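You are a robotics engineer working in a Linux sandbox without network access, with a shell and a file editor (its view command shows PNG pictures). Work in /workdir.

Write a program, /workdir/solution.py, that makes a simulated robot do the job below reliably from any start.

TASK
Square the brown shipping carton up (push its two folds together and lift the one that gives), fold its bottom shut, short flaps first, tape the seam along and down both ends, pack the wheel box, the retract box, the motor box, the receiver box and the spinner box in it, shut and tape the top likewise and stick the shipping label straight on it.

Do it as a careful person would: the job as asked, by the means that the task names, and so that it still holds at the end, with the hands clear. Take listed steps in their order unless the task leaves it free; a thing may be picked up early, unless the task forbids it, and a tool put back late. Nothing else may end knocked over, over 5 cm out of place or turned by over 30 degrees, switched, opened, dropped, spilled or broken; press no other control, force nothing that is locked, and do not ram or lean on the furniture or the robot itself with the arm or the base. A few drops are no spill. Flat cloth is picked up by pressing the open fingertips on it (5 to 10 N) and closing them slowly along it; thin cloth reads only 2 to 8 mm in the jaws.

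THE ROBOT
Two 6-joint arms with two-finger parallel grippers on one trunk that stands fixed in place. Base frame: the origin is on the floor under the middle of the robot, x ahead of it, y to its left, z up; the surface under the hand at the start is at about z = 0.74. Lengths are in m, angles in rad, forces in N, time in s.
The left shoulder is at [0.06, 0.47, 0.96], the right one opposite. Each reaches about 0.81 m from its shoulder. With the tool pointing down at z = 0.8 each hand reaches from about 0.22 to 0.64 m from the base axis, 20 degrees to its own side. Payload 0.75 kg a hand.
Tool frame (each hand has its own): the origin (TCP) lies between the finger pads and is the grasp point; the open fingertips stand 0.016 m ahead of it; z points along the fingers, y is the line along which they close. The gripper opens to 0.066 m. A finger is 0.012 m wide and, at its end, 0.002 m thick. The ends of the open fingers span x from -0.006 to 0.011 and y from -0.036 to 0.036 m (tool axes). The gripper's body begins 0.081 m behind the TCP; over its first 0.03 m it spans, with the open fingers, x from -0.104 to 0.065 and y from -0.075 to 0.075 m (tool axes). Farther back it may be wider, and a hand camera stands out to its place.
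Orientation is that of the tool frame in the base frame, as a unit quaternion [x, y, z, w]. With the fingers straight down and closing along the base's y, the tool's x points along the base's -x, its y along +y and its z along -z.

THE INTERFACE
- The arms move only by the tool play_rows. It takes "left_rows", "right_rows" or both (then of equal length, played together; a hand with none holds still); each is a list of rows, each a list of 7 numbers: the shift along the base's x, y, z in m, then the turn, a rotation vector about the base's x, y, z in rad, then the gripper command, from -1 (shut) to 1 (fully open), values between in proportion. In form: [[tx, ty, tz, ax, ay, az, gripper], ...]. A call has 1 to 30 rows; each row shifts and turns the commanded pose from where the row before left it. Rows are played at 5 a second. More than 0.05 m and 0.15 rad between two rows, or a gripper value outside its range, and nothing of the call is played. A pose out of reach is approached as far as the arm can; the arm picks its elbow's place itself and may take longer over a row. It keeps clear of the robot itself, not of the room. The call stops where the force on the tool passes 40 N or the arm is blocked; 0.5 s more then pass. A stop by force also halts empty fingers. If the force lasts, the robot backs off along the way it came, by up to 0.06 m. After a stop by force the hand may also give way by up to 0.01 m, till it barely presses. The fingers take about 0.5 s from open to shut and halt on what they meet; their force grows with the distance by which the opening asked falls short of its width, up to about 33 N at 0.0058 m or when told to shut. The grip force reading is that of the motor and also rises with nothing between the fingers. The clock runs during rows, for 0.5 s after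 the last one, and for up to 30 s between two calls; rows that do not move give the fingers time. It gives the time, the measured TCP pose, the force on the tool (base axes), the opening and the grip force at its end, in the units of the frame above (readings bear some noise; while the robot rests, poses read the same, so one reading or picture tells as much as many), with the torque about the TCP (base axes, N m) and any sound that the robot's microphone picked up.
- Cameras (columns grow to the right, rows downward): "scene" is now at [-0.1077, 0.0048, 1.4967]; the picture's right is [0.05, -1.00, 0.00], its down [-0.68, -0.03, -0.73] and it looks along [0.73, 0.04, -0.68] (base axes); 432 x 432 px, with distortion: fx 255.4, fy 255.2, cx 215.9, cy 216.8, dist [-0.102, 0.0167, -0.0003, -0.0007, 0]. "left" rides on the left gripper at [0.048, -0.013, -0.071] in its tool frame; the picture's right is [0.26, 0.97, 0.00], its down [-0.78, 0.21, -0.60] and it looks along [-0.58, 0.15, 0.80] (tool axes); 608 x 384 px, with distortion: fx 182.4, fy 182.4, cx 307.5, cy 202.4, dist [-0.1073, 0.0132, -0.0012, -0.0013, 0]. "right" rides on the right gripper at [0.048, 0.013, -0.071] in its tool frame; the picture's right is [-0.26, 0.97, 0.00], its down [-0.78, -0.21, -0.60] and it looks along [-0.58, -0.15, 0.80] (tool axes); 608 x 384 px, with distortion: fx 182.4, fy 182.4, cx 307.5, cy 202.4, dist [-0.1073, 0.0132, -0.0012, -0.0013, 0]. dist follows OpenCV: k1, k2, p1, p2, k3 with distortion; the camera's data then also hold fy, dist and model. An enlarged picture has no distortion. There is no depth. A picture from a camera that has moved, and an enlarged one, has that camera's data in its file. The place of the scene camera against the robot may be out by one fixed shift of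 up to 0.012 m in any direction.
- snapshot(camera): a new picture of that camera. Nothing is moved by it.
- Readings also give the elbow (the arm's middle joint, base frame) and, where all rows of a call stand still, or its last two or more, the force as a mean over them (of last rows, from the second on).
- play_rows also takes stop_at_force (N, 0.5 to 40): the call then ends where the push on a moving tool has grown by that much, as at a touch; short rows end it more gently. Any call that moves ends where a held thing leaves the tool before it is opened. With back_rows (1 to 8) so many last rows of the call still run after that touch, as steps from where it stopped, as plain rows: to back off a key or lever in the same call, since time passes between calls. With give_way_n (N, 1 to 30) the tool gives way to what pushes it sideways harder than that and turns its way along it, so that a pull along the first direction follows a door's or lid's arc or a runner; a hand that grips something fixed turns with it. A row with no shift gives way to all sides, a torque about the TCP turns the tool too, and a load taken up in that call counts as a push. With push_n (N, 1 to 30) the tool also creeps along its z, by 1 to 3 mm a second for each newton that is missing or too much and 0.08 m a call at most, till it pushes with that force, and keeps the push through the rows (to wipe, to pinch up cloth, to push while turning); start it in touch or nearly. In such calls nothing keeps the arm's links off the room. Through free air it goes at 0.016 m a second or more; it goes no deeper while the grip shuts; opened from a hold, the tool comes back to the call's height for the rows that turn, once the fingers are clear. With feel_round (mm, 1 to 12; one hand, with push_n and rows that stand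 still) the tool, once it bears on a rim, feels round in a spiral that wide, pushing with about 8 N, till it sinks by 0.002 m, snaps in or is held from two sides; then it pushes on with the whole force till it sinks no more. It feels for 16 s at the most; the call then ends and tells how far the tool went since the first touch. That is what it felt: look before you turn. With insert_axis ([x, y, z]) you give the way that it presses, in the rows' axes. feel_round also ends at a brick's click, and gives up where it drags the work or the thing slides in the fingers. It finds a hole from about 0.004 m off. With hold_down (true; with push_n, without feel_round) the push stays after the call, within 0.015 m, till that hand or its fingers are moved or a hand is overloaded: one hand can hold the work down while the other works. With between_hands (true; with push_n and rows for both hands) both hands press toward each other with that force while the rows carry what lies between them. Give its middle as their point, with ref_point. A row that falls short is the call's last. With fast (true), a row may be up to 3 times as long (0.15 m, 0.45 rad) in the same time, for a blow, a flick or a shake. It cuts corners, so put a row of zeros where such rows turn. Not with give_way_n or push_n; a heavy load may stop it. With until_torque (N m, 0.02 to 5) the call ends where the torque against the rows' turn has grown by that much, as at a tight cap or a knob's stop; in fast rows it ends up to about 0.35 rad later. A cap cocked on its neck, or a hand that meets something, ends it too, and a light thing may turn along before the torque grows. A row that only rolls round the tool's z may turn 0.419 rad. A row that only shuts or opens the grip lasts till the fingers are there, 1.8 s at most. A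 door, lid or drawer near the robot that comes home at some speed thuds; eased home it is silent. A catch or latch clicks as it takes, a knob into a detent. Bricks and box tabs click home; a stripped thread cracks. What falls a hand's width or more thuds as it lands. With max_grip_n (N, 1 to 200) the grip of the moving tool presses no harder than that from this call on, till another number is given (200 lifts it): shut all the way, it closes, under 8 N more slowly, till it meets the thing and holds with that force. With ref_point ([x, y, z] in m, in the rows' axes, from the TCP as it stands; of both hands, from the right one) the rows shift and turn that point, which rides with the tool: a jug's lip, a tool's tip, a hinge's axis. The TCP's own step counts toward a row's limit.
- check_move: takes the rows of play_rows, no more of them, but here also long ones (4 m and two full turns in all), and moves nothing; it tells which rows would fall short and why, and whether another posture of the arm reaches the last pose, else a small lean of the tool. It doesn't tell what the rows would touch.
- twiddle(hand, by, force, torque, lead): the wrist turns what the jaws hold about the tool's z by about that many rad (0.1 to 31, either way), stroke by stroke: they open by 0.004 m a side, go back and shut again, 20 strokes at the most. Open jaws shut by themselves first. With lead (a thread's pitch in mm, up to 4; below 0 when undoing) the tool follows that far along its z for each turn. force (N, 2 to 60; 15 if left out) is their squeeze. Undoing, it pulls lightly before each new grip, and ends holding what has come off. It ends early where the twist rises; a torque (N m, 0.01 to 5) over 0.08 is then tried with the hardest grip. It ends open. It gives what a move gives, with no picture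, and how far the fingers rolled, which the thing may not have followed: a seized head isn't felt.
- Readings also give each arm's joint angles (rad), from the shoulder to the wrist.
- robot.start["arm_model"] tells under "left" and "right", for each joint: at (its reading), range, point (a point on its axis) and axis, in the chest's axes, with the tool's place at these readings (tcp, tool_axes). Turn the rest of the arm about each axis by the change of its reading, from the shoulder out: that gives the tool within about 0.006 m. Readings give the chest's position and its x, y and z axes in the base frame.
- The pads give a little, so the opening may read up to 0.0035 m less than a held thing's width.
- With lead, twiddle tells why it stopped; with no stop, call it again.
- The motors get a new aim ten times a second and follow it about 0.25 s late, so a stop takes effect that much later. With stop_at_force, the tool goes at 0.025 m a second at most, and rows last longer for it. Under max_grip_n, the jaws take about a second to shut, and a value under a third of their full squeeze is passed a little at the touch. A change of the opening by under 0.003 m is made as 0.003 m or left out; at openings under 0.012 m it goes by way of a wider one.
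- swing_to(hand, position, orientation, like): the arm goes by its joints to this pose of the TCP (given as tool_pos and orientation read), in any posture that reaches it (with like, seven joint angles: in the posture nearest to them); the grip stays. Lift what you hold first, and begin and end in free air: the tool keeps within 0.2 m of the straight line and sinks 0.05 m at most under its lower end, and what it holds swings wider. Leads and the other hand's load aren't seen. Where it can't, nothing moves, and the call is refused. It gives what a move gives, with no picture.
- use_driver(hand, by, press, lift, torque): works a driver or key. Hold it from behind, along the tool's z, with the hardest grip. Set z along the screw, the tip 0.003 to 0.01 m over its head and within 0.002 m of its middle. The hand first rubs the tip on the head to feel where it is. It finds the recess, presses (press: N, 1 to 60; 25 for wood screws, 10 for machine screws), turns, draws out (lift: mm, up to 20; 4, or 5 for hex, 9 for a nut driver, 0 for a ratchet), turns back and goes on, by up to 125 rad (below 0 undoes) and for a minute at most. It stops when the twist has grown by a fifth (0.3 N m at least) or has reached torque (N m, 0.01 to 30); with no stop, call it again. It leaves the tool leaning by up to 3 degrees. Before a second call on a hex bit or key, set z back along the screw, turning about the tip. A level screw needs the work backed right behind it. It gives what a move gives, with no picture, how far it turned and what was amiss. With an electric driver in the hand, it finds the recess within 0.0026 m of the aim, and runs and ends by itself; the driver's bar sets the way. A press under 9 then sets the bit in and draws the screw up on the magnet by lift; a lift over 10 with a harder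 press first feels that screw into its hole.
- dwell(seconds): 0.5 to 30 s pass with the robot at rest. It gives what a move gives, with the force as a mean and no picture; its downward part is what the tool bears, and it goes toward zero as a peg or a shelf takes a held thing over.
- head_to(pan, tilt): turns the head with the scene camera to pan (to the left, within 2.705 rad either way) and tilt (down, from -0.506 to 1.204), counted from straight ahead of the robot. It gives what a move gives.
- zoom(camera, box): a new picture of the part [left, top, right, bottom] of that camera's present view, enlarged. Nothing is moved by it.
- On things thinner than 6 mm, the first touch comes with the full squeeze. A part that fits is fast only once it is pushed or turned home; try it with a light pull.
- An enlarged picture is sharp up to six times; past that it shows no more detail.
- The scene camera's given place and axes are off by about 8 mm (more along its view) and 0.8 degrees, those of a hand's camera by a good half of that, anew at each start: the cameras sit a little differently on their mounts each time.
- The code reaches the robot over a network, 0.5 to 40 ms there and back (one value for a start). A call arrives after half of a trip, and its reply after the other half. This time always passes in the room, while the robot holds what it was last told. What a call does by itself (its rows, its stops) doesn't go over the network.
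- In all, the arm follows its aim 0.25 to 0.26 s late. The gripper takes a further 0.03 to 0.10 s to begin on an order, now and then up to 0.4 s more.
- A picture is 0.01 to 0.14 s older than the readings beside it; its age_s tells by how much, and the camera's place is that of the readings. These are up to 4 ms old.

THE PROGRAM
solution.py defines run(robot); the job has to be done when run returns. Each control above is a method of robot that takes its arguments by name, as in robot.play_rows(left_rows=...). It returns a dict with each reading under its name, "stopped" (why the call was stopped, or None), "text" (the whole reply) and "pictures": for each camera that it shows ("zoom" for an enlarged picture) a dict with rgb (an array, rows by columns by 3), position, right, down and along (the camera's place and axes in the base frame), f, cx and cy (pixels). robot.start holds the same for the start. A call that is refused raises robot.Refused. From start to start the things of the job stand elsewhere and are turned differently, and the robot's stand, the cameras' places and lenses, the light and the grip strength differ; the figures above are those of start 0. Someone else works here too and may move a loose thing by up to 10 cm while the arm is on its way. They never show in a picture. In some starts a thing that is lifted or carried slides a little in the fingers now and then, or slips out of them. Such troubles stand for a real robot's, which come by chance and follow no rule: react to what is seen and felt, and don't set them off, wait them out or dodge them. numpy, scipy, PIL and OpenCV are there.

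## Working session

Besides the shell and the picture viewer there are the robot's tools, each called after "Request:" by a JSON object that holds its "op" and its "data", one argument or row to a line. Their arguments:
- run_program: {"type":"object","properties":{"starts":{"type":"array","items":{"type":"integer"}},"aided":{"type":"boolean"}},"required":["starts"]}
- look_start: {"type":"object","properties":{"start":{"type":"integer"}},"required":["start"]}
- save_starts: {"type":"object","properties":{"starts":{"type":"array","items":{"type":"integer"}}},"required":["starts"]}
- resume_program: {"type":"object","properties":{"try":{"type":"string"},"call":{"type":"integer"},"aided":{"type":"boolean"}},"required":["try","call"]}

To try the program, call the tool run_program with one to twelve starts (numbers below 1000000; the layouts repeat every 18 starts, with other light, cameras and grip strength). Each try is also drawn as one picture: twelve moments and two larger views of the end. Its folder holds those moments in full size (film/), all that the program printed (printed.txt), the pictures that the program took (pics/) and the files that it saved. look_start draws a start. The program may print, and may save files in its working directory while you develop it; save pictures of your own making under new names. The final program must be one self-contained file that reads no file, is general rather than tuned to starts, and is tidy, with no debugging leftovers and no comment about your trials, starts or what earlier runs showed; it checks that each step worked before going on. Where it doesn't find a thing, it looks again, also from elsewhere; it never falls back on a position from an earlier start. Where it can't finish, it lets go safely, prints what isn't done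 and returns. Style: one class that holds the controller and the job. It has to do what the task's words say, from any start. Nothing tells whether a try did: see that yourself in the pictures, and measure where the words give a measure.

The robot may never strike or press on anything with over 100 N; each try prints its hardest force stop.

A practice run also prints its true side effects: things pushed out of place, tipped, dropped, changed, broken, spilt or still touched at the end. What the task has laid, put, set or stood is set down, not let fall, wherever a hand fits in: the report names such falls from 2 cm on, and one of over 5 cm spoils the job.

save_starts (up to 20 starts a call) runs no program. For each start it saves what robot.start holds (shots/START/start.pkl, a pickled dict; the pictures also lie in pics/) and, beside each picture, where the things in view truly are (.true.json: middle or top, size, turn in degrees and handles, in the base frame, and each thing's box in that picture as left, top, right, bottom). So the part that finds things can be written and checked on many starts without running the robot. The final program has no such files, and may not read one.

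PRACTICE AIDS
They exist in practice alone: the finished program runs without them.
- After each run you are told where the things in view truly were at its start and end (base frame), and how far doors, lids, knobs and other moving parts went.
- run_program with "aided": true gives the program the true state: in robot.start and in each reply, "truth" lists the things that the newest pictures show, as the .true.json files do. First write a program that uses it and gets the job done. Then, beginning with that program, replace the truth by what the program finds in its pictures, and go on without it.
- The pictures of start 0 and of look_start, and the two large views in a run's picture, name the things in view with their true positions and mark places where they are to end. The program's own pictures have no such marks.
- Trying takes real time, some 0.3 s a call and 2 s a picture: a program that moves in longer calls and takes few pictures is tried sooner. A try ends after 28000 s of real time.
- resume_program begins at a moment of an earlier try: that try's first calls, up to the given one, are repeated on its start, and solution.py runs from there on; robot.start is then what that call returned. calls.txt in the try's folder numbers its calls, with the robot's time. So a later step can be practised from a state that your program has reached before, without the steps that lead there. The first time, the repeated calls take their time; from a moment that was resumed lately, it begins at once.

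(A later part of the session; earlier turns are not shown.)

```bash
cd /workdir; cat src/a_geometry.py src/b_vision.py src/c_arms.py
```

```text
import re

import cv2
import numpy as np
from scipy.ndimage import map_coordinates
from scipy.optimize import least_squares
from scipy.spatial.transform import Rotation

HANDS = ('left', 'right')
CAMERAS = ('scene',) + HANDS
SIDE = {'left': 1, 'right': -1}
X, Y, Z = np.eye(3)
TABLE = 0.74

# Arm: joint limits, stiffness (N m/rad) and the lag that friction causes (rad).
LOW = np.array([-3.054, -1.815, 0.035, -3.054, -1.833, -3.054])
HIGH = np.array([3.054, 1.222, 3.107, 3.054, 2.199, 3.054])
STIFFNESS = np.array([50.0, 250.0, 240.0, 70.0, 40.0, 10.0])
FRICTION = np.array([0.002, 0.012, 0.006, 0.004, 0.005, 0.004])
MAX_TRIM = np.array([0.16, 0.07, 0.05, 0.08, 0.12, 0.25])
TIP = 0.016


def vec(*values):
    return np.array(values, float)


def unit(v):
    return v / np.linalg.norm(v)


def sin(degrees):
    return np.sin(np.radians(degrees))


def cos(degrees):
    return np.cos(np.radians(degrees))


def heading(degrees):
    return vec(cos(degrees), sin(degrees), 0)


def bearing(v):
    return np.degrees(np.arctan2(v[1], v[0]))


def wrap(degrees, period=360):
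    return (degrees + period / 2) % period - period / 2


def spin(rotvec):
    return cv2.Rodrigues(np.asarray(rotvec, float))[0]


def turn(axis, degrees):
    return spin(axis * np.radians(degrees))


def rotvec_of(R):
    return Rotation.from_matrix(R).as_rotvec()


def frame(z, x=None, y=None):
    """Tool axes with the fingers along z, and x or y as near to the given way as can be."""
    z = unit(z)
    x = np.cross(y, z) if x is None else x
    x = unit(x - z * (x @ z))
    return np.column_stack([x, np.cross(z, x), z])


def leaning(lean, x=None, y=None):
    """Tool axes with the fingers down, the wrist leaning the way of `lean` by its length in degrees."""
    angle = np.linalg.norm(lean)
    return frame(-Z * cos(angle) - lean * sin(angle) / max(angle, 1e-9), x, y)


def tip_at(point, R, x=0.0, y=0.0):
    """The pose that puts this place of the fingertips on the point."""
    return point - R @ vec(x, y, TIP), R


def shoulder(hand):
    return vec(0.06, 0.47 * SIDE[hand], 0.96)


def stretch(hand, pose):
    """The wrist's distance from the shoulder."""
    return np.linalg.norm(placed(pose, -Z * 0.2) - shoulder(hand))


def within_reach(hand, pose):
    """The pose, drawn level towards the shoulder as far as need be."""
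    home = (shoulder(hand) - placed(pose, -Z * 0.2)) * vec(1, 1, 0)
    return next(p for p in (shifted(pose, home * t) for t in np.linspace(0, 1, 100)) if stretch(hand, p) < 0.595)


def forward(hand, q):
    s = -SIDE[hand]
    R = spin(Z * s * q[0]) @ spin(Y * q[1])
    p = shoulder(hand) + R @ vec(0.0596, 0, 0.3)
    R = R @ spin(Y * q[2])
    p = p + R[:, 2] * 0.3
    R = R @ spin(Z * s * q[3]) @ spin(Y * q[4]) @ spin(Z * s * q[5])
    return p + R[:, 2] * 0.2, R


def inverse(hand, pose):
    """Joint angles for a pose, with the wrist bent down; None if out of reach."""
    p, R = pose
    s, upper, kink = -SIDE[hand], np.hypot(0.0596, 0.3), np.arctan2(0.0596, 0.3)
    w = p - R[:, 2] * 0.2 - shoulder(hand)
    d = np.linalg.norm(w)
    if not 0.05 < d < upper + 0.2995:
        return None
    q0 = np.arctan2(w[1], w[0])
    q1 = np.arctan2(np.hypot(w[0], w[1]), w[2]) - np.arccos((upper**2 + d * d - 0.09) / (2 * upper * d)) - kink
    q2 = np.pi - np.arccos((upper**2 + 0.09 - d * d) / (0.6 * upper)) + kink
    M = (spin(Z * q0) @ spin(Y * (q1 + q2))).T @ R
    q = vec(s * q0, q1, q2, s * np.arctan2(M[1, 2], M[0, 2]),
            np.arccos(np.clip(M[2, 2], -1, 1)), s * np.arctan2(M[2, 1], -M[2, 0]))
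    return q if np.all(q > LOW + 0.02) and np.all(q < HIGH - 0.02) else None


def offset(a, b):
    """Shift and turn from pose a to pose b."""
    return np.r_[b[0] - a[0], rotvec_of(b[1] @ a[1].T)]


def jacobian(hand, q):
    here = forward(hand, q)
    return np.column_stack([offset(here, forward(hand, q + d)) for d in np.eye(6) * 1e-4]) * 1e4


def between(a, b, t):
    d = offset(a, b) * t
    return a[0] + d[:3], spin(d[3:]) @ a[1]


def steps(a, b, shift, angle):
    d = offset(a, b)
    return max(1, int(np.ceil(max(np.linalg.norm(d[:3]) / shift, np.linalg.norm(d[3:]) / angle))))


def shifted(pose, shift):
    return pose[0] + shift, pose[1]


def compose(a, b):
    return a[0] + a[1] @ b[0], a[1] @ b[1]


def invert(pose):
    return -pose[1].T @ pose[0], pose[1].T


def nudged(pose, change):
    """The pose shifted and turned in its own axes."""
    return compose(pose, (change[:3], spin(change[3:6])))


def in_step(stages):
    """Turn a list of the hands' poses into a list of poses for each hand."""
    return {h: [stage[h] for stage in stages] for h in stages[0]}
# Carton: half its inner length, width and height, the flaps' length and the board's thickness.
LONG, WIDE, TALL, FLAP, BOARD = 0.12, 0.085, 0.0467, 0.085, 0.004
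DIAGONAL = bearing(vec(LONG + BOARD, WIDE + BOARD))
BOXES = {'wheel': vec(0.085, 0.054, 0.03), 'retract': vec(0.08, 0.048, 0.032), 'motor': vec(0.075, 0.054, 0.04),
         'receiver': vec(0.066, 0.044, 0.024), 'spinner': vec(0.056, 0.054, 0.042)}
LABEL = vec(0.114, 0.076, 0.0004)
LABEL_LEVEL = TABLE + 0.075
LABEL_GRASP = tip_at(X * (0.014 - LABEL[0] / 2), turn(Z, -30) @ frame(X, y=Z))
ROLL = vec(-0.1085, 0.058, 0)
GUN_CENTRE, GUN_WEIGHT = vec(-0.12, 0.045, 0), 3.5
GUN_GRASP = tip_at(vec(-0.19, 0.0335, -0.016), leaning(-X * 42, x=X))
CARD_RGB = vec(0.6, 0.47, 0.32)

# Colours: hue and its spread in degrees, least and most saturation, least brightness.
COLOURS = {'warm': (31, 22, 0.2, 0.7, 0.2), 'carton': (31, 11, 0.3, 0.64, 0.08), 'tape': (34, 9, 0.62, 1.1, 0.12), 'gun': (3, 12, 0.45, 1.1, 0.12),
           'wheel': (48, 8, 0.55, 1.1, 0.2), 'retract': (40, 100, -1, 0.17, 0.27), 'motor': (219, 10, 0.48, 1.1, 0.08),
           'receiver': (140, 30, 0.27, 1.1, 0.08), 'spinner': (3, 12, 0.45, 1.1, 0.12), 'label': (40, 100, -1, 0.17, 0.55)}
FINGERS = np.array([[[x, y * side, z] for xs, ys, z in (((-0.003, 0.009), (0.033, 0.035), 0.015),
                                                        ((-0.006, 0.0155), (0.033, 0.044), -0.013))
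                     for x in xs for y in ys] for side in (-1, 1)])
CUBE = np.array([[i, j, k] for i in (-0.5, 0.5) for j in (-0.5, 0.5) for k in (-0.5, 0.5)])


def block(middle, *edges):
    return middle + CUBE @ np.array(edges)


def slab(start, end, rise, thickness):
    """A board that stands on the line from start to end."""
    return block((start + end + rise + thickness) / 2, end - start, rise, thickness)


def disc(middle, radius, height):
    return np.array([middle + heading(a) * radius + Z * height * k for a in range(0, 360, 15) for k in (-0.5, 0.5)])


def placed(pose, solids):
    return pose[0] + solids @ pose[1].T


def flat_pose(x, y, yaw, z):
    return vec(x, y, z), turn(Z, yaw)


def gun_layers():
    """The tape gun's coloured parts: origin in the roller, z along it, the handle towards -x."""
    handle = np.tile(block(vec(-0.2355, 0.0335, 0), X * 0.121, Y * 0.022, Z * 0.028), (6, 1))
    ribbon = np.tile(slab(vec(-0.06, 0.085, -0.024), vec(-0.006, -0.008, -0.024), Z * 0.048, X * 0.001), (6, 1))
    return [(np.array([handle, disc(ROLL + Z * 0.025, 0.038, 0.001)]), ['gun']),
            (np.array([handle, disc(ROLL, 0.055, 0.048), ribbon]), ['gun', 'tape'])]


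def box_layers(name):
    return [(CUBE[None] * BOXES[name], [name])]


def label_solids(droop):
    """The label in three parts, hanging from its -x end."""
    parts = [turn(Y, droop * k) @ X * LABEL[0] / 3 for k in (0, 1, 1.3)]
    ends = np.cumsum([-X * LABEL[0] / 2] + parts, axis=0)
    return np.array([block(end + part / 2, part, Y * LABEL[1], Z * LABEL[2]) for end, part in zip(ends, parts)])


def carton_solids(shear, upper, lower):
    """Walls and flaps, x along the seam and z along the tube. Flaps go right, far, left, near; 90 is shut."""
    across = heading(shear) * WIDE
    corners = [-X * LONG - across, X * LONG - across, X * LONG + across, -X * LONG + across]
    solids = []
    for i, (a, b) in enumerate(zip(corners, corners[1:] + corners[:1])):
        along = unit(b - a)
        out = np.cross(along, Z)
        solids.append(slab(a - Z * TALL, b - Z * TALL, 2 * TALL * Z, out * BOARD))
        for up, angle in ((Z, upper[i]), (-Z, lower[i])):
            hinge = up * (TALL + BOARD * (i % 2 == 0))
            solids.append(slab(a + hinge + along * 0.003, b + hinge - along * 0.003,
                               FLAP * (up * cos(angle) - out * sin(angle)), BOARD * (out * cos(angle) + up * sin(angle))))
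    return np.array(solids)


def carton_pose(stance, x, y, seam, shear):
    """Lying, its upper flaps point to the left of the way `seam`; on stilts, it stands on its lower flaps."""
    if stance == 'lying':
        return vec(x, y, TABLE + BOARD + WIDE * sin(shear)), turn(Z, seam) @ turn(X, -90)
    return vec(x, y, TABLE + TALL + BOARD + (FLAP if stance == 'on stilts' else BOARD)), turn(Z, seam)


def make_view(picture, gain):
    rgb, f = picture['rgb'], vec(picture['f'], picture.get('fy', picture['f']))
    centre = vec(picture['cx'], picture['cy'])
    if picture.get('dist') is not None:
        rgb = cv2.undistort(rgb, np.array([[f[0], 0, centre[0]], [0, f[1], centre[1]], Z]), np.array(picture['dist']))
    axes = np.column_stack([picture['right'], picture['down'], picture['along']])
    return tinted({'rgb': cv2.GaussianBlur(rgb.astype(np.float32) / 255, (0, 0), 0.7), 'f': f, 'centre': centre,
                   'pose': (np.array(picture['position']), axes)}, gain)


def tinted(view, gain):
    rgb = (view['rgb'] * gain).astype(np.float32)
    h, s, v = cv2.split(cv2.cvtColor(rgb, cv2.COLOR_RGB2HSV))
    return dict(view, rgb=rgb, hsv=(np.where(s < 0.075, 40, h), s, v))


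def eye(view, bias, slip):
    """Where the camera truly was, given the joints' errors and its own error on its mount."""
    pose = view['mount'][0] + slip[:3], spin(slip[3:]) @ view['mount'][1]
    return compose(forward(view['camera'], view['joints'] + bias), pose) if view['camera'] in HANDS else pose


def project(view, points):
    seen = (points - view['pose'][0]) @ view['pose'][1]
    return view['centre'] + view['f'] * seen[..., :2] / np.maximum(seen[..., 2:], 0.01)


def on_level(view, pixels, z):
    """Where the rays through the pixels meet the level z."""
    flat = (pixels - view['centre']) / view['f']
    rays = np.concatenate([flat, np.ones_like(flat[..., :1])], -1) @ view['pose'][1].T
    return view['pose'][0] + rays * (z - view['pose'][0][2]) / np.minimum(rays[..., 2:], -1e-3)


def likeness(view, *colours):
    """1 where the view has one of the colours, 0 where it shows the dark robot, -1 elsewhere."""
    h, s, v = view['hsv']
    like = np.where((s < 0.3) & (v < 0.26) | (v < 0.08), 0, -1).astype(np.float32)
    for hue, spread, pale, rich, dim in (COLOURS[c] for c in colours):
        like[(np.abs(wrap(h - hue)) < spread) & (s > pale) & (s < rich) & (v > dim)] = 1
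    return like


def paint(drawing, shape):
    cover = np.zeros(shape, np.uint8)
    for solid in np.clip(drawing * 16, -1e6, 1e6).astype(np.int32):
        cv2.fillConvexPoly(cover, cv2.convexHull(solid), 1, shift=4)
    return cover


def sample(image, pixels):
    return map_coordinates(image, [pixels[..., 1], pixels[..., 0]], order=1)


def trace(view, like, drawing, reach):
    """Match points of the drawn solids' common outline with edges of the coloured area near them."""
    marks = []
    for k, solid in enumerate(drawing):
        hull = cv2.convexHull(solid.astype(np.float32), returnPoints=False).ravel()
        for i, j in zip(hull, np.roll(hull, -1)):
            count = min(200, round(np.linalg.norm(solid[j] - solid[i]) / 5))
            marks += [(k, i, j, (n + 0.5) / count) for n in range(count)]
    marks = np.reshape(marks, (-1, 4))
    (k, i, j), t = marks[:, :3].T.astype(int), marks[:, 3:]
    points, along = drawing[k, i] * (1 - t) + drawing[k, j] * t, drawing[k, j] - drawing[k, i]
    normals = along[:, ::-1] * vec(1, -1) / np.linalg.norm(along, axis=1, keepdims=True)
    cover = paint(drawing, like.shape).astype(np.float32)
    outer = (sample(cover, points + 2 * normals) + sample(cover, points + 5 * normals) < 0.2) \
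        & (sample(cover, points - normals) > 0.5)
    span = np.arange(-reach - 3, reach + 3.1, 0.5)
    lines = points[:, None] + normals[:, None] * span[:, None]
    kind = sample(like, lines)
    rgb = np.stack([sample(view['rgb'][..., c], lines) for c in range(3)], -1)
    strength = np.linalg.norm(rgb[:, 7:-5] - rgb[:, 5:-7], axis=2) * (kind[:, :-12] > 0.5) * (kind[:, 12:] < -0.5)
    strength = strength * (1 - 0.5 * (span[6:-6] / reach) ** 2)
    found = outer & (strength.max(1) > 0.01)
    edges = lines[np.arange(len(lines)), 6 + strength.argmax(1)]
    open_to_view = outer & (np.abs(kind[:, [0, -1]]).min(1) > 0.5)
    return (k[found], i[found], j[found], t[found], normals[found], edges[found]), (found | open_to_view).sum()


def overlay(draw, guess, spread, likes):
    """Roughly the parameters for which the drawn solids cover most of the coloured area and least else."""
    small = [like[::2, ::2] for like in likes]

    def score(x):
        return sum(like[paint(d / 2, like.shape) > 0].sum() for like, d in zip(small, draw(x)))

    x, best = guess, score(guess)
    for size in (1, 0.5, 0.25, 0.12, 0.06):
        for _ in range(12):
            before = best
            for step in np.r_[np.diag(spread), -np.diag(spread)] * size:
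                if (new := score(x + step)) > best:
                    x, best = x + step, new
            if best == before:
                break
    return x, best


def fit(draw, x, guess, spread, views, likes, reaches):
    """The parameters that lay the outlines on the edges, and the share of the outlines that then has an edge."""
    for reach in reaches:
        traces = [trace(*seen, reach) for seen in zip(views, likes, draw(x))]

        def errors(x):
            gaps = [((d[k, i] * (1 - t) + d[k, j] * t - edges) * normals).sum(1)
                    for d, ((k, i, j, t, normals, edges), _) in zip(draw(x), traces)]
            gaps = np.concatenate(gaps)
            return np.r_[gaps / (1 + (3 * gaps / reach) ** 2) ** 0.25, 2 * (x - guess) / spread]

        result = least_squares(errors, x, x_scale=spread, max_nfev=6)
        x = result.x
    near = np.abs(result.fun[:-len(x)]) < 1.3
    return x, near.sum() / max(20, sum(count for _, count in traces))




# Where the carton is worked on: x, y and the way of its seam.
FLAT_PLACE = vec(0.44, 0.02, 90)
STAND_PLACE = vec(0.375, 0.02, 90)
TAPE_PLACE = vec(0.37, 0.06, 41)
TURN_PLACE = vec(0.38, 0.02, 47)

# Two stacks that leave the near short flap room to swing. For each box: the box under it, how far behind
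# its middle it is held, and its middle along the seam with the hand's lean, as it sinks and as it is let go.
STOWAGE = {'wheel': (None, 0.016, (0.04, 28), (0.072, 30)), 'retract': ('wheel', 0.016, (0.04, 28), (0.072, 30)),
           'motor': (None, 0.0, (-0.022, 15), (-0.008, 18)), 'receiver': ('retract', 0.012, (0.04, 28), (0.072, 31)),
           'spinner': ('motor', 0.0, (-0.012, 18), (-0.002, 18))}

# Joint angles from which the hand cameras look at the flat carton.
OUTLOOKS = np.array([[0.5, 0.6, 1.0, 0.35, 1.7, -0.3], [0.0, 0.33, 1.7, 0.74, 1.38, -1.36], [0.27, 0.34, 1.76, 0.68, 1.11, -2.1],
                     [0.55, -0.04, 2.2, 0.52, 0.51, -1.02], [0.75, 0.17, 1.9, 0.0, 0.67, 0.22], [0.65, 0.09, 2.0, -0.05, 0.66, 1.36],
                     [1.1, 0.06, 1.76, -0.55, 1.17, 1.13], [0.62, 0.5, 1.1, -0.08, 1.62, 1.3]])


class Packer:
    def __init__(self, robot):
        self.robot = robot
        self.now = robot.start
        self.bias = {h: np.zeros(6) for h in HANDS}  # true joint angles less their readings
        self.trim = {h: np.zeros(6) for h in HANDS}  # lead of the aim that carries the load
        self.lead = {h: np.zeros(6) for h in HANDS}  # lead of the aim that overcomes friction
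        self.aim = {h: self.reading(h) for h in HANDS}  # what the motors were last told
        self.goal = {h: self.joints(h) for h in HANDS}  # where the joints are meant to be
        self.jaws = {h: 1.0 for h in HANDS}
        self.heard = ''
        self.adrift = set()  # hands whose aim the robot has cut short
        self.gain = {c: np.ones(3) for c in CAMERAS}  # white balance
        self.slip = {c: np.zeros(6) for c in CAMERAS}  # errors of the cameras on their mounts
        self.lens = {}
        self.stance = 'lying'
        self.place = vec(0.42, 0.01, 90, 2)  # the carton's x, y, way of its seam and angle between its walls
        self.gun = self.gun_place = None  # the tape gun's pose in the left hand and on the table
        self.packed = {}  # the level of the top of each box in the carton
        self.upper, self.lower = np.zeros(4), np.zeros(4)  # angles of its flaps

    # Arms

    def call(self, name, **arguments):
        reply = getattr(self.robot, name)(**arguments)
        if 'left_tool_pos' in reply:
            self.now = reply
        self.heard += ' '.join(line for line in reply['text'].splitlines() if line.startswith('heard'))
        return reply

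    def reading(self, hand):
        return np.array(self.now[hand + '_tool_pos']), Rotation.from_quat(self.now[hand + '_orientation']).as_matrix()

    def joints(self, hand):
        return np.delete(self.now[hand + '_joint angles'], 2) + self.bias[hand]

    def pose(self, hand):
        return forward(hand, self.joints(hand))

    def target(self, hand):
        return forward(hand, self.goal[hand])

    def gap(self, hand):
        return self.now[hand + '_finger_gap']

    def span(self):
        """The distance between the two hands' fingertips."""
        left, right = (placed(self.pose(h), Z * TIP) for h in HANDS)
        return np.linalg.norm(left - right)

    def solve(self, hand, pose):
        q = inverse(hand, pose)
        if q is None:
            raise RuntimeError(f'the {hand} hand cannot reach {pose[0].round(3)}')
        return q

    def drive(self, paths, push={}, again=4):
        """Play lists of joint angles, one per hand, with the leads for load and friction added."""
        rows, stages = {h: [] for h in paths}, []
        last = {h: self.joints(h) for h in paths}
        for i in range(max(map(len, paths.values()))):
            aims = {}
            for h, path in paths.items():
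                q = self.goal[h] = path[min(i, len(path) - 1)]
                way = q - last[h]
                self.lead[h] = np.where(np.abs(way) > 0.002, FRICTION * np.sign(way), self.lead[h] * (i > 0))
                last[h] = q
                lead = self.trim[h] + self.lead[h] + self.strain(h, push.get(h, np.zeros(3)))
                aims[h] = forward(h, np.clip(q - self.bias[h] + lead, LOW, HIGH))
            parts = max(steps(self.aim[h], aims[h], 0.049, 0.147) for h in paths)
            stages += [i] * parts
            for h in paths:
                rows[h] += [[*map(float, offset(self.aim[h], aims[h]) / parts), float(self.jaws[h])]] * parts
                self.aim[h] = aims[h]
        for first in range(0, len(stages), 30):
            reply = self.call('play_rows', **{h + '_rows': rows[h][first:first + 30] for h in paths})
            self.adrift |= {h for h in paths if h + ' hand out of reach' in reply['text']}
            if reply['stopped']:
                self.adrift |= set(paths)
                self.aim.update({h: self.reading(h) for h in paths})
                row = re.search(r'row (\d+).*left the tool', reply['stopped'])
                if row and again:
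                    i = stages[first + int(row[1]) - 1]
                    return self.drive({h: path[min(i, len(path) - 1):] for h, path in paths.items()}, push, again - 1)
                self.goal.update({h: self.joints(h) for h in paths})
                self.relax(*paths)
                raise RuntimeError(f'a move was cut short ({reply["stopped"]})')

    def route(self, paths, shift, angle):
        """Joint angles along straight lines through lists of poses, in step for both hands."""
        paths = {h: path if isinstance(path, list) else [path] for h, path in paths.items()}
        here = {h: self.target(h) for h in paths}
        out = {h: [] for h in paths}
        for i in range(max(map(len, paths.values()))):
            there = {h: path[min(i, len(path) - 1)] for h, path in paths.items()}
            count = max(steps(here[h], there[h], shift, angle) for h in paths)
            for h in paths:
                out[h] += [self.solve(h, between(here[h], there[h], (k + 1) / count)) for k in range(count)]
            here = there
        return out

    def glide(self, shift=0.03, push={}, **paths):
        """Move along straight lines through poses, without feedback on the way; `push` gives forces to put on."""
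        self.drive(self.route(paths, shift, 0.12), push)

    def travel(self, **poses):
        """Move through free air, joint by joint."""
        paths = {}
        for h, pose in poses.items():
            q0, q1 = self.goal[h], self.solve(h, pose)
            marks = [forward(h, q0 + (q1 - q0) * t) for t in np.linspace(0, 1, 11)]
            count = max(steps(a, b, 0.004, 0.013) for a, b in zip(marks, marks[1:]))
            paths[h] = [q0 + (q1 - q0) * (k + 1) / count for k in range(count)]
        self.drive(paths)

    def learn_load(self, hand):
        """Take over as load whatever part of the joints' lag friction cannot explain."""
        q = inverse(hand, self.aim[hand])
        if q is not None:
            lag = q + self.bias[hand] - self.joints(hand) - self.strain(hand, np.zeros(3))
            self.trim[hand] = np.clip(np.clip(self.trim[hand], lag - FRICTION, lag + FRICTION), -MAX_TRIM, MAX_TRIM)

    def strain(self, hand, push):
        """How far the joints give under a push of the fingertips or the roller, and under the gun's weight."""
        J, R = jacobian(hand, self.goal[hand]), self.target(hand)[1]
        loads = [(Z * TIP, push)]
        if hand == 'left' and self.gun:
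            loads = [(self.gun[0], push), (placed(self.gun, GUN_CENTRE), Z * GUN_WEIGHT)]
        return sum(np.r_[force, np.cross(R @ point, force)] for point, force in loads) @ J / STIFFNESS

    def relax(self, *hands):
        for h in hands:
            self.trim[h] = np.zeros(6)

    def creep(self, shift, **paths):
        """Move through poses in short steps, making up for the load."""
        route = self.route(paths, shift, shift * 10)
        for qs in zip(*route.values()):
            for h in route:
                self.learn_load(h)
            self.drive({h: [q] for h, q in zip(route, qs)})

    def miss(self, hand):
        return offset(self.target(hand), self.pose(hand))

    def settle(self, *hands, within=0.002, tries=4):
        for _ in range(tries):
            late = [h for h in hands if np.linalg.norm(self.miss(h) * vec(1, 1, 1, 0.1, 0.1, 0.1)) > within]
            if not late:
                return
            for h in late:
                self.learn_load(h)
            self.drive({h: [self.goal[h]] for h in late})

    def grip(self, rows=3, **jaws):
        self.jaws.update(jaws)
        self.call('play_rows', **{h + '_rows': [[0.0] * 6 + [float(g)]] * rows for h, g in jaws.items()})

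    def swing(self, hand, pose):
        """Give the motors a fresh aim."""
        q = self.goal[hand] = self.solve(hand, pose)
        self.adrift.discard(hand)
        p, R = self.aim[hand] = forward(hand, q - self.bias[hand])
        self.call('swing_to', hand=hand, position=p.tolist(), orientation=Rotation.from_matrix(R).as_quat().tolist(),
                  like=np.insert(q - self.bias[hand], 2, 0).tolist())

    def rise(self, height, *hands):
        self.relax(*hands)
        low = [h for h in hands if self.target(h)[0][2] < height - 0.01]
        if low:
            self.glide(0.04, **{h: within_reach(h, shifted(self.target(h), Z * (height - self.target(h)[0][2]))) for h in low})

    def park(self, *hands):
        """Out of the way, with the hand cameras facing the middle of the table."""
        self.relax(*hands)
        self.jaws.update(dict.fromkeys(hands, 1))
        poses = {h: (vec(0.33, 0.38 * SIDE[h], 1.06), frame(-Z, x=Y * SIDE[h])) for h in hands}
        self.travel(**poses)
        for h in self.adrift & set(hands):
            self.swing(h, poses[h])
```

```bash
cd /workdir; cat src/d_sight.py src/e_carton.py
```

```text
    # Sight

    def look(self, camera, middle=None, size=None):
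        """A view from a camera; with a middle and a size, an enlarged one of that space."""
        joints = self.joints(camera) - self.bias[camera] if camera in HANDS else None
        if middle is None:
            picture = self.call('snapshot', camera=camera)['pictures'][camera]
        else:
            lens = self.corrected(dict(self.lens[camera], joints=joints))
            whole = vec(*lens['rgb'].shape[1::-1]) - 1
            part = whole * np.clip(size * lens['f'][0] / np.linalg.norm(middle - lens['pose'][0]) / whole[1], 0.17, 1)
            corner = np.clip(project(lens, middle) - part / 2, 0, whole - part)
            picture = self.call('zoom', camera=camera, box=[round(v) for v in (*corner, *corner + part)])['pictures']['zoom']
        view = make_view(picture, self.gain[camera])
        view.update(camera=camera, joints=joints, mount=view['pose'])
        if camera in HANDS:
            view['mount'] = compose(invert(forward(camera, joints)), view['pose'])
        if middle is None:
            self.lens[camera] = view
        return self.corrected(view)

    def corrected(self, view):
        return dict(view, pose=eye(view, self.bias.get(view['camera']), self.slip[view['camera']]))

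    def solids(self, place, upper, rocked=0.0):
        rock = Z * TALL - turn(X, rocked) @ Z * TALL, turn(X, rocked)
        return placed(compose(carton_pose(self.stance, *place), rock), carton_solids(place[3], upper, self.lower))

    def middle(self):
        return carton_pose(self.stance, *self.place)[0]

    def match(self, views, shear=0.5, flaps=1):
        """Fit the carton to the views and tell how well it fits; the numbers say how unsure its angles are."""
        likes = [likeness(v, 'carton', 'tape') for v in views]

        def draw(x):
            solids = self.solids(x[:4], x[4:8], x[8])
            return [project(v, solids) for v in views]

        guess = np.r_[self.place, self.upper, 0]
        spread = np.r_[0.04, 0.04, 12, shear, np.ones(4) * flaps, 2 if self.stance == 'upright' and len(views) > 1 else 0.01]
        rough = overlay(lambda x: draw(np.r_[x, guess[4:]]), self.place, spread[:4] * vec(1, 1, 1, shear > 1), likes)[0]
        x, quality = fit(draw, np.r_[rough, guess[4:]], guess, spread, views, likes, (10, 6, 3))
        return x[:4], x[4:8], quality

    def survey(self, cameras=CAMERAS, **unsure):
        """Find the carton anew and tell how far it is from where it was thought to be."""
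        for size in (0.55, 0.9):
            place, upper, quality = self.match([self.look(c, self.middle(), size) for c in cameras], **unsure)
            if quality > 0.55:
                change = np.linalg.norm((place - self.place) * vec(1, 1, 0.002, 0))
                self.place, self.upper = place, upper
                return change
        raise RuntimeError('the carton is not seen in the shape that it should have')

    def locate(self, layers, views, pose_of, guesses, spread):
        """Fit a thing, given as layers of solids with their colours, from the best of some guesses."""
        seen = [(v, solids, likeness(v, *colours)) for v in views for solids, colours in layers]
        likes = [like for _, _, like in seen]

        def draw(x):
            pose = pose_of(x)
            return [project(v, placed(pose, solids)) for v, solids, _ in seen]

        rough = max((overlay(draw, guess, spread, likes) for guess in guesses), key=lambda found: found[1])[0]
        return fit(draw, rough, rough, spread, [v for v, _, _ in seen], likes, (8, 5, 3))

    def patches(self, view, colour, z, least, most):
        """Middles of the patches of a colour over the table whose area, in m2 at the level z, is in the range."""
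        mask = cv2.morphologyEx((likeness(view, colour) > 0).astype(np.uint8), cv2.MORPH_CLOSE, np.ones((5, 5)))
        mask = cv2.morphologyEx(mask, cv2.MORPH_OPEN, np.ones((3, 3)))
        found = []
        for outline in cv2.findContours(mask, cv2.RETR_EXTERNAL, cv2.CHAIN_APPROX_NONE)[0]:
            points = on_level(view, outline[:, 0].astype(float), z)[:, :2]
            x, y = points.mean(0)
            if 0.15 < x < 0.85 and abs(y) < 0.68 and least < cv2.contourArea(points.astype(np.float32)) < most:
                found.append((x, y))
        return found

    def balance(self, views):
        """Take the white balance of a camera from the carton's board."""
        solids = self.solids(self.place, self.upper)
        board = [v['rgb'][(paint(project(v, solids), v['rgb'].shape[:2]) > 0) & (likeness(v, 'warm') > 0)] for v in views]
        if sum(map(len, board)) < 500:
            raise RuntimeError('the flat carton is not found')
        gain = CARD_RGB / np.median(np.concatenate(board), axis=0)
        self.gain[views[0]['camera']] *= gain
        return [tinted(v, gain) for v in views]

    def centre_on_fingers(self, views):
        """The shift of a hand camera on its mount, from the outline of the open fingers."""
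        view = dict(views[0], rgb=np.percentile([v['rgb'] for v in views], 85, axis=0))
        dark = np.where(view['rgb'].max(2) < 0.3, 1, -1).astype(np.float32)
        return fit(lambda x: [project(dict(view, pose=shifted(view['mount'], x)), FINGERS)],
                   np.zeros(3), np.zeros(3), np.full(3, 0.005), [view], [dark], (14, 7, 3, 2))[0]

    def calibrate(self):
        """Find the joints' and the cameras' errors from many views of the flat carton's outline."""
        self.call('head_to', pan=0.0, tilt=0.85)
        self.park(*HANDS)
        self.balance([self.look('scene')])
        for _ in range(3):
            self.survey(['scene'])
            views = {h: [self.look(h)] for h in HANDS}
            for q in OUTLOOKS:
                self.travel(**{h: forward(h, q) for h in HANDS})
                for h in HANDS:
                    views[h].append(self.look(h))
            self.park(*HANDS)
            if self.survey(['scene']) < 0.004 and self.adjust(views) > 0.7:
                return
        raise RuntimeError('the cameras do not agree about the flat carton')

    def adjust(self, views):
        views = {c: self.balance(v) for c, v in dict(views, scene=[self.look('scene', self.middle(), 0.6)]).items()}
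        likes = {c: [likeness(v, 'carton') for v in views[c]] for c in CAMERAS}

        def draw(x, cameras=CAMERAS):
            solids = self.solids(np.r_[x[:3], self.place[3]], self.upper)
            errors = dict(zip(CAMERAS, x[3:].reshape(3, 2, 6)))
            return [project(dict(v, pose=eye(v, *errors[c])), solids) for c in cameras for v in views[c]]

        arm, mount = vec(0.02, 0.02, 0.02, 0.04, 0.04, 0.05), np.repeat([0.0005, 0.005], 3)
        spread = np.r_[0.03, 0.03, 3, arm, np.repeat([0.008, 0.012], 3), arm, mount, arm, mount]
        guess = np.r_[self.place[:3], np.zeros(36)]
        for h, at in zip(HANDS, (15, 27)):
            guess[at + 6:at + 9] = self.centre_on_fingers(views[h])
        x = guess.copy()
        for h, at in zip(HANDS, (15, 27)):
            x[at:at + 6] = overlay(lambda b: draw(np.r_[x[:at], b, x[at + 6:]], [h]), np.zeros(6), arm, likes[h])[0]
        x, quality = fit(draw, x, guess, spread, *(sum((a[c] for c in CAMERAS), []) for a in (views, likes)), (12, 8, 4, 3, 3))
        self.place[:3] = x[:3]
        for c, (bias, slip) in zip(CAMERAS, x[3:].reshape(3, 2, 6)):
            self.slip[c] = slip
            if c in HANDS:
                self.goal[c] = self.goal[c] + bias - self.bias[c]
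                self.bias[c] = bias
        return quality

    # The carton

    def axes(self):
        """The carton's middle on the floor, the way of its seam and the way to the left of that."""
        return vec(*self.place[:2], 0), heading(self.place[2]), heading(self.place[2] + 90)

    def near(self, x, y, seam, within):
        return np.linalg.norm((self.place[:3] - vec(x, y, seam)) * vec(1, 1, 0.002)) < within

    def insist(self, action, done, failure):
        for _ in range(3):
            if done():
                return
            action()
        if not done():
            raise RuntimeError(failure)

    def hover(self, poses):
        """Bring the hands to the poses that the function gives, anew if the carton has been moved meanwhile."""
        for _ in range(4):
            self.travel(**poses())
            if self.survey(['scene']) < 0.012:
                return
        raise RuntimeError('the carton does not stay in its place')

    def slide_flat(self):
        """Press two fingertips on the flat carton and slide it to the middle of the table, the tips trailing."""
        def spots(place):
            return {h: vec(*place[:2], TABLE + 0.01) + heading(place[2]) * 0.13 * SIDE[h] for h in HANDS}

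        def ways():
            return {h: unit(spots(FLAT_PLACE)[h] - spots(self.place)[h]) for h in HANDS}

        def tips(place, rise):
            return {h: tip_at(p + Z * rise, leaning(ways()[h] * vec(15, 8, 0), x=-X)) for h, p in spots(place).items()}

        self.jaws.update(left=-1, right=-1)
        self.hover(lambda: tips(self.place, 0.06))
        self.glide(0.015, **tips(self.place, 0.008))
        self.settle(*HANDS)
        self.glide(0.01, {h: -Z * 5 for h in HANDS}, **tips(self.place, 0))
        self.glide(0.008, {h: ways()[h] * 5 - Z * 5 for h in HANDS}, **tips(FLAT_PLACE, 0))
        self.rise(0.83, *HANDS)
        self.place[:3] = FLAT_PLACE
        self.survey(['scene'])

    def pop_open(self, height):
        """Push the two folds together at their creases, lift the right one and lead it up till the walls stand square."""
        def tips(shear, share=0.0, gap=0.0, rise=0.0):
            c, d, W = self.axes()
            fold = c + d * (LONG + WIDE - 0.11 * share) + W * (0.02 - 0.015 * share) + Z * rise
            other = fold - d * 2 * (LONG + WIDE * cos(shear)) + Z * (height + 2 * WIDE * (sin(shear) - sin(2)))
            lean = np.interp(shear, [60, 88], [20, 42]) - 8 * (gap > 0.002)
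            level = table['left'] + np.interp(shear, [45, 58], [0.003, 0.005])
            return {'left': tip_at(fold + d * (0.003 + gap) + Z * level, leaning(d * lean, x=W), 0.003),
                    'right': tip_at(other - d * (0.003 + gap) + Z * table['right'], leaning(-d * 25, x=W), 0.003)}

        def squeeze(force, lift, *shears, share=0.0):
            d = self.axes()[1]
            push = {'left': -d * force, 'right': d * force + Z * lift}
            self.glide(0.011, push, **in_step([tips(shear, share) for shear in shears]))

        def gives():
            squeeze(3, 0, 2)
            squeeze(7, 0, 2)
            flat = self.span()
            for shear, force in ((9, 8), (15, 11), (24, 12), (31, 12), (31, 16), (31, 21)):
                if not 2 * (LONG + WIDE) - 0.009 < flat < self.span() + 0.06:
                    return False
                squeeze(force, 2, shear)
                if shear > 30 and flat - 0.06 < self.span() < flat - 0.007:
                    return True
            return False

        table = dict.fromkeys(HANDS, TABLE)
        self.jaws.update(left=-1, right=-1)
        self.hover(lambda: tips(2, 0, 0.008, 0.07))
        self.glide(0.02, **tips(2, 0, 0.008, 0.015))
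        self.settle(*HANDS)
        self.glide(0.006, dict.fromkeys(HANDS, -Z * 5), **in_step([tips(2, 0, 0.008, -0.006)] * 2))
        table = {h: placed(self.pose(h), Z * TIP)[2] for h in HANDS}
        self.relax(*HANDS)
        self.glide(0.008, **in_step([tips(2, 0, 0.008, 0.003), tips(2, 0, 0.002)]))
        self.settle(*HANDS, within=0.0012, tries=3)
        if gives():
            for shear, force, share in ((45, 8, 0), (58, 6, 0), (58, 5, 1), (75, 5, 1), (90, 4.5, 1)):
                squeeze(force, 1, shear, share=share)
            squeeze(1.5, 0, 75, 60, 45, 33, share=1)
            self.place += np.r_[-self.axes()[1][:2] * 0.1, 0, 24]
            self.glide(0.02, **{h: shifted(self.target(h), self.axes()[1] * 0.02 * SIDE[h]) for h in HANDS})
        else:
            squeeze(2, 0, 2)
            self.glide(0.02, **tips(2, 0, 0.01))
        self.rise(0.95, *HANDS)
        self.park(*HANDS)
        self.survey(shear=20)

    def stand_up(self):
        """Take the lying carton by the flap of its top wall, draw it nearer, tip it up over its far edge and set it down."""
        def grasp(depth, rise):
            c, d, W = self.axes()
            edge = c + W * (half - depth) - d * aside + Z * (TABLE + height + rise)
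            return tip_at(edge, turn(d, 40) @ frame(heading(self.place[2] - 65), y=-Z))

        def tipped(angle, rise=0.0):
            x, y, seam = self.place[:3] + (STAND_PLACE - X * (half + height / 2) - self.place[:3]) * min(angle / 55, 1)
            d, W, pitch = heading(seam), heading(seam + 90), max(angle + 6, 40)
            foot = vec(x, y, TABLE - 0.004 + rise) - W * half - d * aside
            hinge = foot + turn(d, angle) @ (W * (2 * half - FLAP) + Z * height)
            return tip_at(hinge + turn(d, pitch) @ W * (FLAP - 0.022), turn(d, pitch) @ frame(heading(seam - 65), y=-Z))

        half, aside = TALL + BOARD + FLAP, 0.02 * cos(self.place[3])
        self.jaws['right'] = 1
        height = 1.5 * BOARD + 2 * WIDE * sin(self.place[3])
        self.hover(lambda: {'right': grasp(-0.01, 0.1)})
        self.glide(0.02, right=grasp(0.004, 0.015))
        self.settle('right')
        self.glide(0.015, right=grasp(0.028, -0.004))
        self.jaws['right'] = -1
        self.glide(0.008, right=grasp(0.028, 0.028))
        self.glide(0.02, right=[tipped(angle) for angle in (15, 30, 45, 55, 65, 75)])
        self.glide(0.012, right=[tipped(83, 0.012), tipped(90, 0.022), tipped(90, 0.022)])
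        self.glide(0.006, right=tipped(90))
        self.grip(right=0.3)
        self.glide(right=shifted(tipped(90), tipped(90)[1] @ Z * -0.05))
        self.park('right')
        self.stance = 'on stilts'
        self.place[:3] = STAND_PLACE
        self.survey(shear=10, flaps=5)

    def twist_square(self):
        """Take the short flaps and bend the walls' creases past square, so that they spring back to square."""
        def grasps(place, z):
            c, d, u = vec(*place[:2], z), heading(place[2]), heading(place[2] + place[3])
            reach = d * LONG - u * 0.01 - np.cross(Z, u) * BOARD / 2
            return {h: tip_at(c + reach * SIDE[h], frame(-Z, x=u)) for h in HANDS}

        self.jaws.update(left=0, right=0)
        self.hover(lambda: grasps(self.place, 1.035))
        self.settle(*HANDS, within=0.003)
        self.glide(0.015, **grasps(self.place, 0.975))
        self.grip(left=-1, right=-1)
        if min(map(self.gap, HANDS)) > 0.0012:
            self.glide(0.02, **in_step([grasps(np.r_[STAND_PLACE, shear], 0.98) for shear in (60, 90, 120, 150, 150, 120, 90)]))
            self.place = np.r_[STAND_PLACE, 90]
        self.grip(left=0.3, right=0.3)
        self.rise(1.05, *HANDS)
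        self.park(*HANDS)
        self.survey(shear=15, flaps=3)

    def square_up(self):
        self.insist(self.slide_flat, lambda: self.near(*FLAT_PLACE, 0.018), 'the flat carton does not slide')
        heights = iter((0.0085, 0.007, 0.0095))
        self.insist(lambda: self.pop_open(next(heights)), lambda: self.place[3] > 18, 'the carton does not open')
        self.stand_up()
        self.insist(self.twist_square, lambda: self.place[3] > 82, 'the carton does not stay square')

    def on_flap(self, index, angle, radius, gap):
        """A point that is `gap` off the outer face of an upper flap at this angle."""
        c, d, W = self.axes()
        out, hinge = (-W, d, W, -d)[index], self.middle()[2] + TALL + BOARD * (index % 2 == 0)
        return (c + out * ((WIDE, LONG)[index % 2] - radius * sin(angle) + gap * cos(angle))
                + Z * (hinge + radius * cos(angle) + gap * sin(angle)))

    def short_flap_tips(self, angle, gap=0.004, radius=0.06):
        """While the walls can still shear, the fingers point at the flaps, so that the pads do not slide on them."""
        lean = np.interp(angle, [0, 48, 130, 150, 170], [68 if self.stance == 'on stilts' else 20, 20, 20, 0, -15])
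        radius = radius if angle <= 130 else 0.045
        outs = {h: self.axes()[1] * SIDE[h] for h in HANDS}
        return {h: tip_at(self.on_flap(2 - SIDE[h], angle, radius, gap), leaning(out * lean, x=-out), 0.008)
                for h, out in outs.items()}

    def fold_short_flaps(self):
        """Bend both short flaps far into the carton, so that they spring back no farther than to level."""
        tips = self.short_flap_tips
        self.jaws.update(left=-1, right=-1)
        self.hover(lambda: tips(0, 0.025, 0.11))
        self.glide(0.02, **tips(0, 0.02))
        self.settle(*HANDS, within=0.003)
        self.glide(**in_step([tips(angle) for angle in range(0, 131, 10)]))
        self.glide(0.008, **in_step([tips(angle) for angle in (140, 150, 160, 170, 170)]))
        if max(np.linalg.norm(self.miss(h)[:3]) for h in HANDS) > 0.025:
            raise RuntimeError('the short flaps do not fold in')
        self.glide(0.02, **in_step([tips(150), tips(125)]))
        self.rise(self.middle()[2] + 0.17, *HANDS)
        self.upper[1::2] = 95
        self.park(*HANDS)
        self.survey(flaps=3)

    def carry(self, goal):
        """Move the open carton by its left long flap, and leave that flap leaning out, clear of the short ones."""
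        def grasp(place, rise, out=0):
            d, W = heading(place[2]), heading(place[2] + 90)
            spot = vec(*place[:2], top + rise) + W * (WIDE + BOARD / 2 + (FLAP + rise) * sin(out))
            return tip_at(spot, turn(d, -out) @ leaning(d * 12, x=d))

        top = self.middle()[2] + TALL + BOARD + FLAP
        self.jaws['left'] = 0.2
        self.hover(lambda: {'left': grasp(self.place, 0.03)})
        self.settle('left', within=0.003)
        self.glide(left=grasp(self.place, -0.03))
        self.grip(left=-1)
        if not self.near(*goal, 0.015):
            self.glide(left=[grasp(self.place[:3] + (goal - self.place[:3]) * t, 0.012) for t in (0, 0.33, 0.66, 1)])
            self.place[:3] = goal
        self.glide(0.012, left=[grasp(self.place, -0.028), grasp(self.place, -0.03, 16), grasp(self.place, -0.03, 10)])
        self.grip(left=0.2)
        self.rise(top + 0.05, 'left')
        self.park('left')
        self.survey(flaps=3)

    def long_flap_tips(self, angle, gap=0.004, radius=0.057):
        c, d, W = self.axes()
        return {'left': tip_at(self.on_flap(2, angle, radius, gap), leaning(W * 38, x=-d), 0.003),
                'right': tip_at(self.on_flap(0, angle, radius, gap), leaning(-W * 30 - d * 18, y=d), 0.003)}

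    def flare_long_flaps(self):
        """Bend the long flaps outward to make room for the hand."""
        def tips(angle, gap=-0.005, radius=0.068):
            return self.long_flap_tips(angle, gap, radius)

        self.jaws.update(left=-1, right=-1)
        self.hover(lambda: tips(-25, -0.03, 0.13))
        self.glide(**tips(0, -0.022, 0.1))
        self.settle(*HANDS, within=0.003)
        self.glide(0.015, **in_step([tips(0, -0.018)] + [tips(-angle) for angle in range(0, 51, 10)]))
        self.glide(**in_step([tips(-25, -0.02), tips(-25, -0.03, 0.13)]))
        self.upper[::2] = -15
        self.park(*HANDS)
        self.survey(flaps=8)

    def fold_long_flaps(self, *hands):
        def tips(angle, *where):
            return {h: self.long_flap_tips(angle, *where)[h] for h in hands}

        start = min(self.upper[::2].min(), 0)
        self.glide(**tips(start, 0.014))
        self.settle(*hands)
        self.creep(0.005, **in_step([tips(angle) for angle in np.linspace(start, 20, 4)]))
        self.creep(0.01, **in_step([tips(angle) for angle in range(30, 81, 10)]))
        self.relax(*hands)
        self.glide(0.01, dict.fromkeys(hands, -Z * 9), **in_step([tips(90), tips(95), tips(95)]))

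    def leave_long_flaps(self):
        self.relax(*HANDS)
        way_out = [self.long_flap_tips(angle, 0.015) for angle in range(90, 29, -10)] + [self.long_flap_tips(20, 0.04, 0.12)]
        self.glide(**in_step(way_out))
        self.upper[:] = 48, 90, 48, 90
        self.park(*HANDS)
        self.survey(flaps=10)

    def crease_long_flaps(self):
        self.jaws.update(left=-1, right=-1)
        self.hover(lambda: self.long_flap_tips(0, 0.035, 0.115))
        self.fold_long_flaps(*HANDS)
        self.leave_long_flaps()

    def fold_top(self):
        """The boxes leave the far short flap no room to be bent in, so it is held down till a long flap lies on it."""
        def far(angle, gap=0.004, radius=0.06):
            c, d, W = self.axes()
            return tip_at(self.on_flap(1, angle, radius, gap) + W * 0.035, leaning(d * 20 + W * 8, x=-W), 0.003)

        def tips(angle, *where):
            return {'left': far(min(angle, 93), *where), 'right': self.short_flap_tips(angle, *where)['right']}

        self.jaws.update(left=-1, right=-1)
        self.hover(lambda: tips(0, 0.025, 0.11))
        self.glide(0.02, **tips(0, 0.02))
        self.settle(*HANDS, within=0.003)
        self.glide(**in_step([tips(angle) for angle in range(0, 101, 10)]))
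        self.glide(0.01, {'left': -Z * 8}, left=[far(93)] * 2)
        self.glide(0.008, right=[tips(angle)['right'] for angle in (110, 120, 130, 140)])
        self.glide(0.008, {'right': -self.axes()[1] * 5}, right=[tips(angle)['right'] for angle in (150, 160, 170, 170)])
        if np.linalg.norm(self.miss('right')[:3]) > 0.025:
            raise RuntimeError('the near short flap does not fold in')
        self.glide(0.02, right=[tips(angle)['right'] for angle in (150, 125)])
        self.rise(self.top() + 0.12, 'right')
        self.travel(right=self.long_flap_tips(self.upper[0], 0.03, 0.115)['right'])
        self.fold_long_flaps('right')
        self.rise(self.top() + 0.12, 'left')
        self.travel(left=self.long_flap_tips(self.upper[2], 0.03, 0.115)['left'])
        self.fold_long_flaps('left')
        self.leave_long_flaps()

    def seam_hold(self, rise, lean=30, askew=30):
        c, d, W = self.axes()
        way = heading(self.place[2] - 180 + askew)
        return tip_at(c + d * 0.033 + Z * (self.top() + rise), leaning(way * lean, x=way), 0.011)

    def top(self):
        return self.middle()[2] + TALL + 2 * BOARD

    def hold_long_flaps(self):
        """Push the creased long flaps shut, one finger of the right hand on each, leaning so far that the tips slide."""
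        self.jaws['right'] = 1
        for _ in range(3):
            self.hover(lambda: {'right': self.seam_hold(0.08, 42, 10)})
            self.settle('right')
            self.glide(0.01, right=self.seam_hold(0.04, 42, 10))
            self.glide(0.01, {'right': -Z * 7}, right=self.seam_hold(0.02, 42, 10))
            self.glide(0.01, {'right': -Z * 14}, right=[self.seam_hold(0, 42, 10)] * 2 + [self.seam_hold(0)] * 2)
            if self.miss('right')[2] < 0.008:
                self.upper[:] = 90
                self.survey(['scene'], flaps=3)
                return
            self.rise(self.top() + 0.08, 'right')
            self.park('right')
            self.survey(flaps=10)
        raise RuntimeError('the long flaps do not shut')

    def turn_over(self):
        """Hold the carton by two opposite corners, each between the pads of a hand, and roll it about that diagonal."""
        def tips(place, z, roll, lean, gap=0.0):
            axes = turn(Z, place[2] + DIAGONAL) @ turn(X, roll) @ turn(Z, 45 - DIAGONAL)
            out, across, up = axes.T
            corner = axes @ turn(Z, -45) @ vec(LONG + BOARD, WIDE + BOARD, 0) + out * (gap - 0.017)
            return {h: tip_at(vec(*place[:2], z) + corner * side,
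                              frame(-out * side * cos(lean) - up * sin(lean), y=across * side), 0.003) for h, side in SIDE.items()}

        def squeeze(place, *stages, force=13, shift=0.03):
            push = {h: -heading(place[2] + DIAGONAL) * force * SIDE[h] for h in HANDS}
            self.glide(shift, push, **in_step([tips(place, *stage) for stage in stages]))

        self.jaws.update(left=0.2, right=0.2)
        self.hover(lambda: {h: shifted(pose, Z * 0.11) for h, pose in tips(self.place, 0.86, 0, 45, 0.035).items()})
        self.glide(**tips(self.place, 0.86, 0, 45, 0.022))
        squeeze(self.place, (0.86, 0, 45), force=2, shift=0.01)
        squeeze(self.place, (0.86, 0, 45), (0.86, 0, 45), (0.86, 0, 45), (0.9, 0, 45), shift=0.015)
        squeeze(TURN_PLACE, (0.97, 0, 45))
        if self.span() < 0.25:
            raise RuntimeError('the carton is not lifted')
        for roll, lean in ((0, 30), (0, 15), (0, 0), (-30, 0), (-60, 0), (-90, 0), (-120, 0), (-150, 0), (-180, 0)):
            squeeze(TURN_PLACE, (0.97, roll, lean))
        for z, lean in ((0.93, -12), (0.89, -25), (0.86, -38), (0.835, -38)):
            squeeze(TURN_PLACE, (z, -180, lean))
        squeeze(TURN_PLACE, (0.808, -180, -38), shift=0.006)
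        self.jaws.update(left=1, right=1)
        self.relax(*HANDS)
        self.glide(**in_step([tips(TURN_PLACE, z, -180, -38, gap) for z, gap in ((0.815, 0), (0.815, 0), (0.84, 0.04), (1.0, 0.04))]))
        self.park(*HANDS)
        self.stance, self.upper, self.lower = 'upright', self.lower, self.upper
        self.place = np.r_[TURN_PLACE[:2], TURN_PLACE[2] + 2 * DIAGONAL, 180 - self.place[3]]
        self.survey(flaps=5)
```

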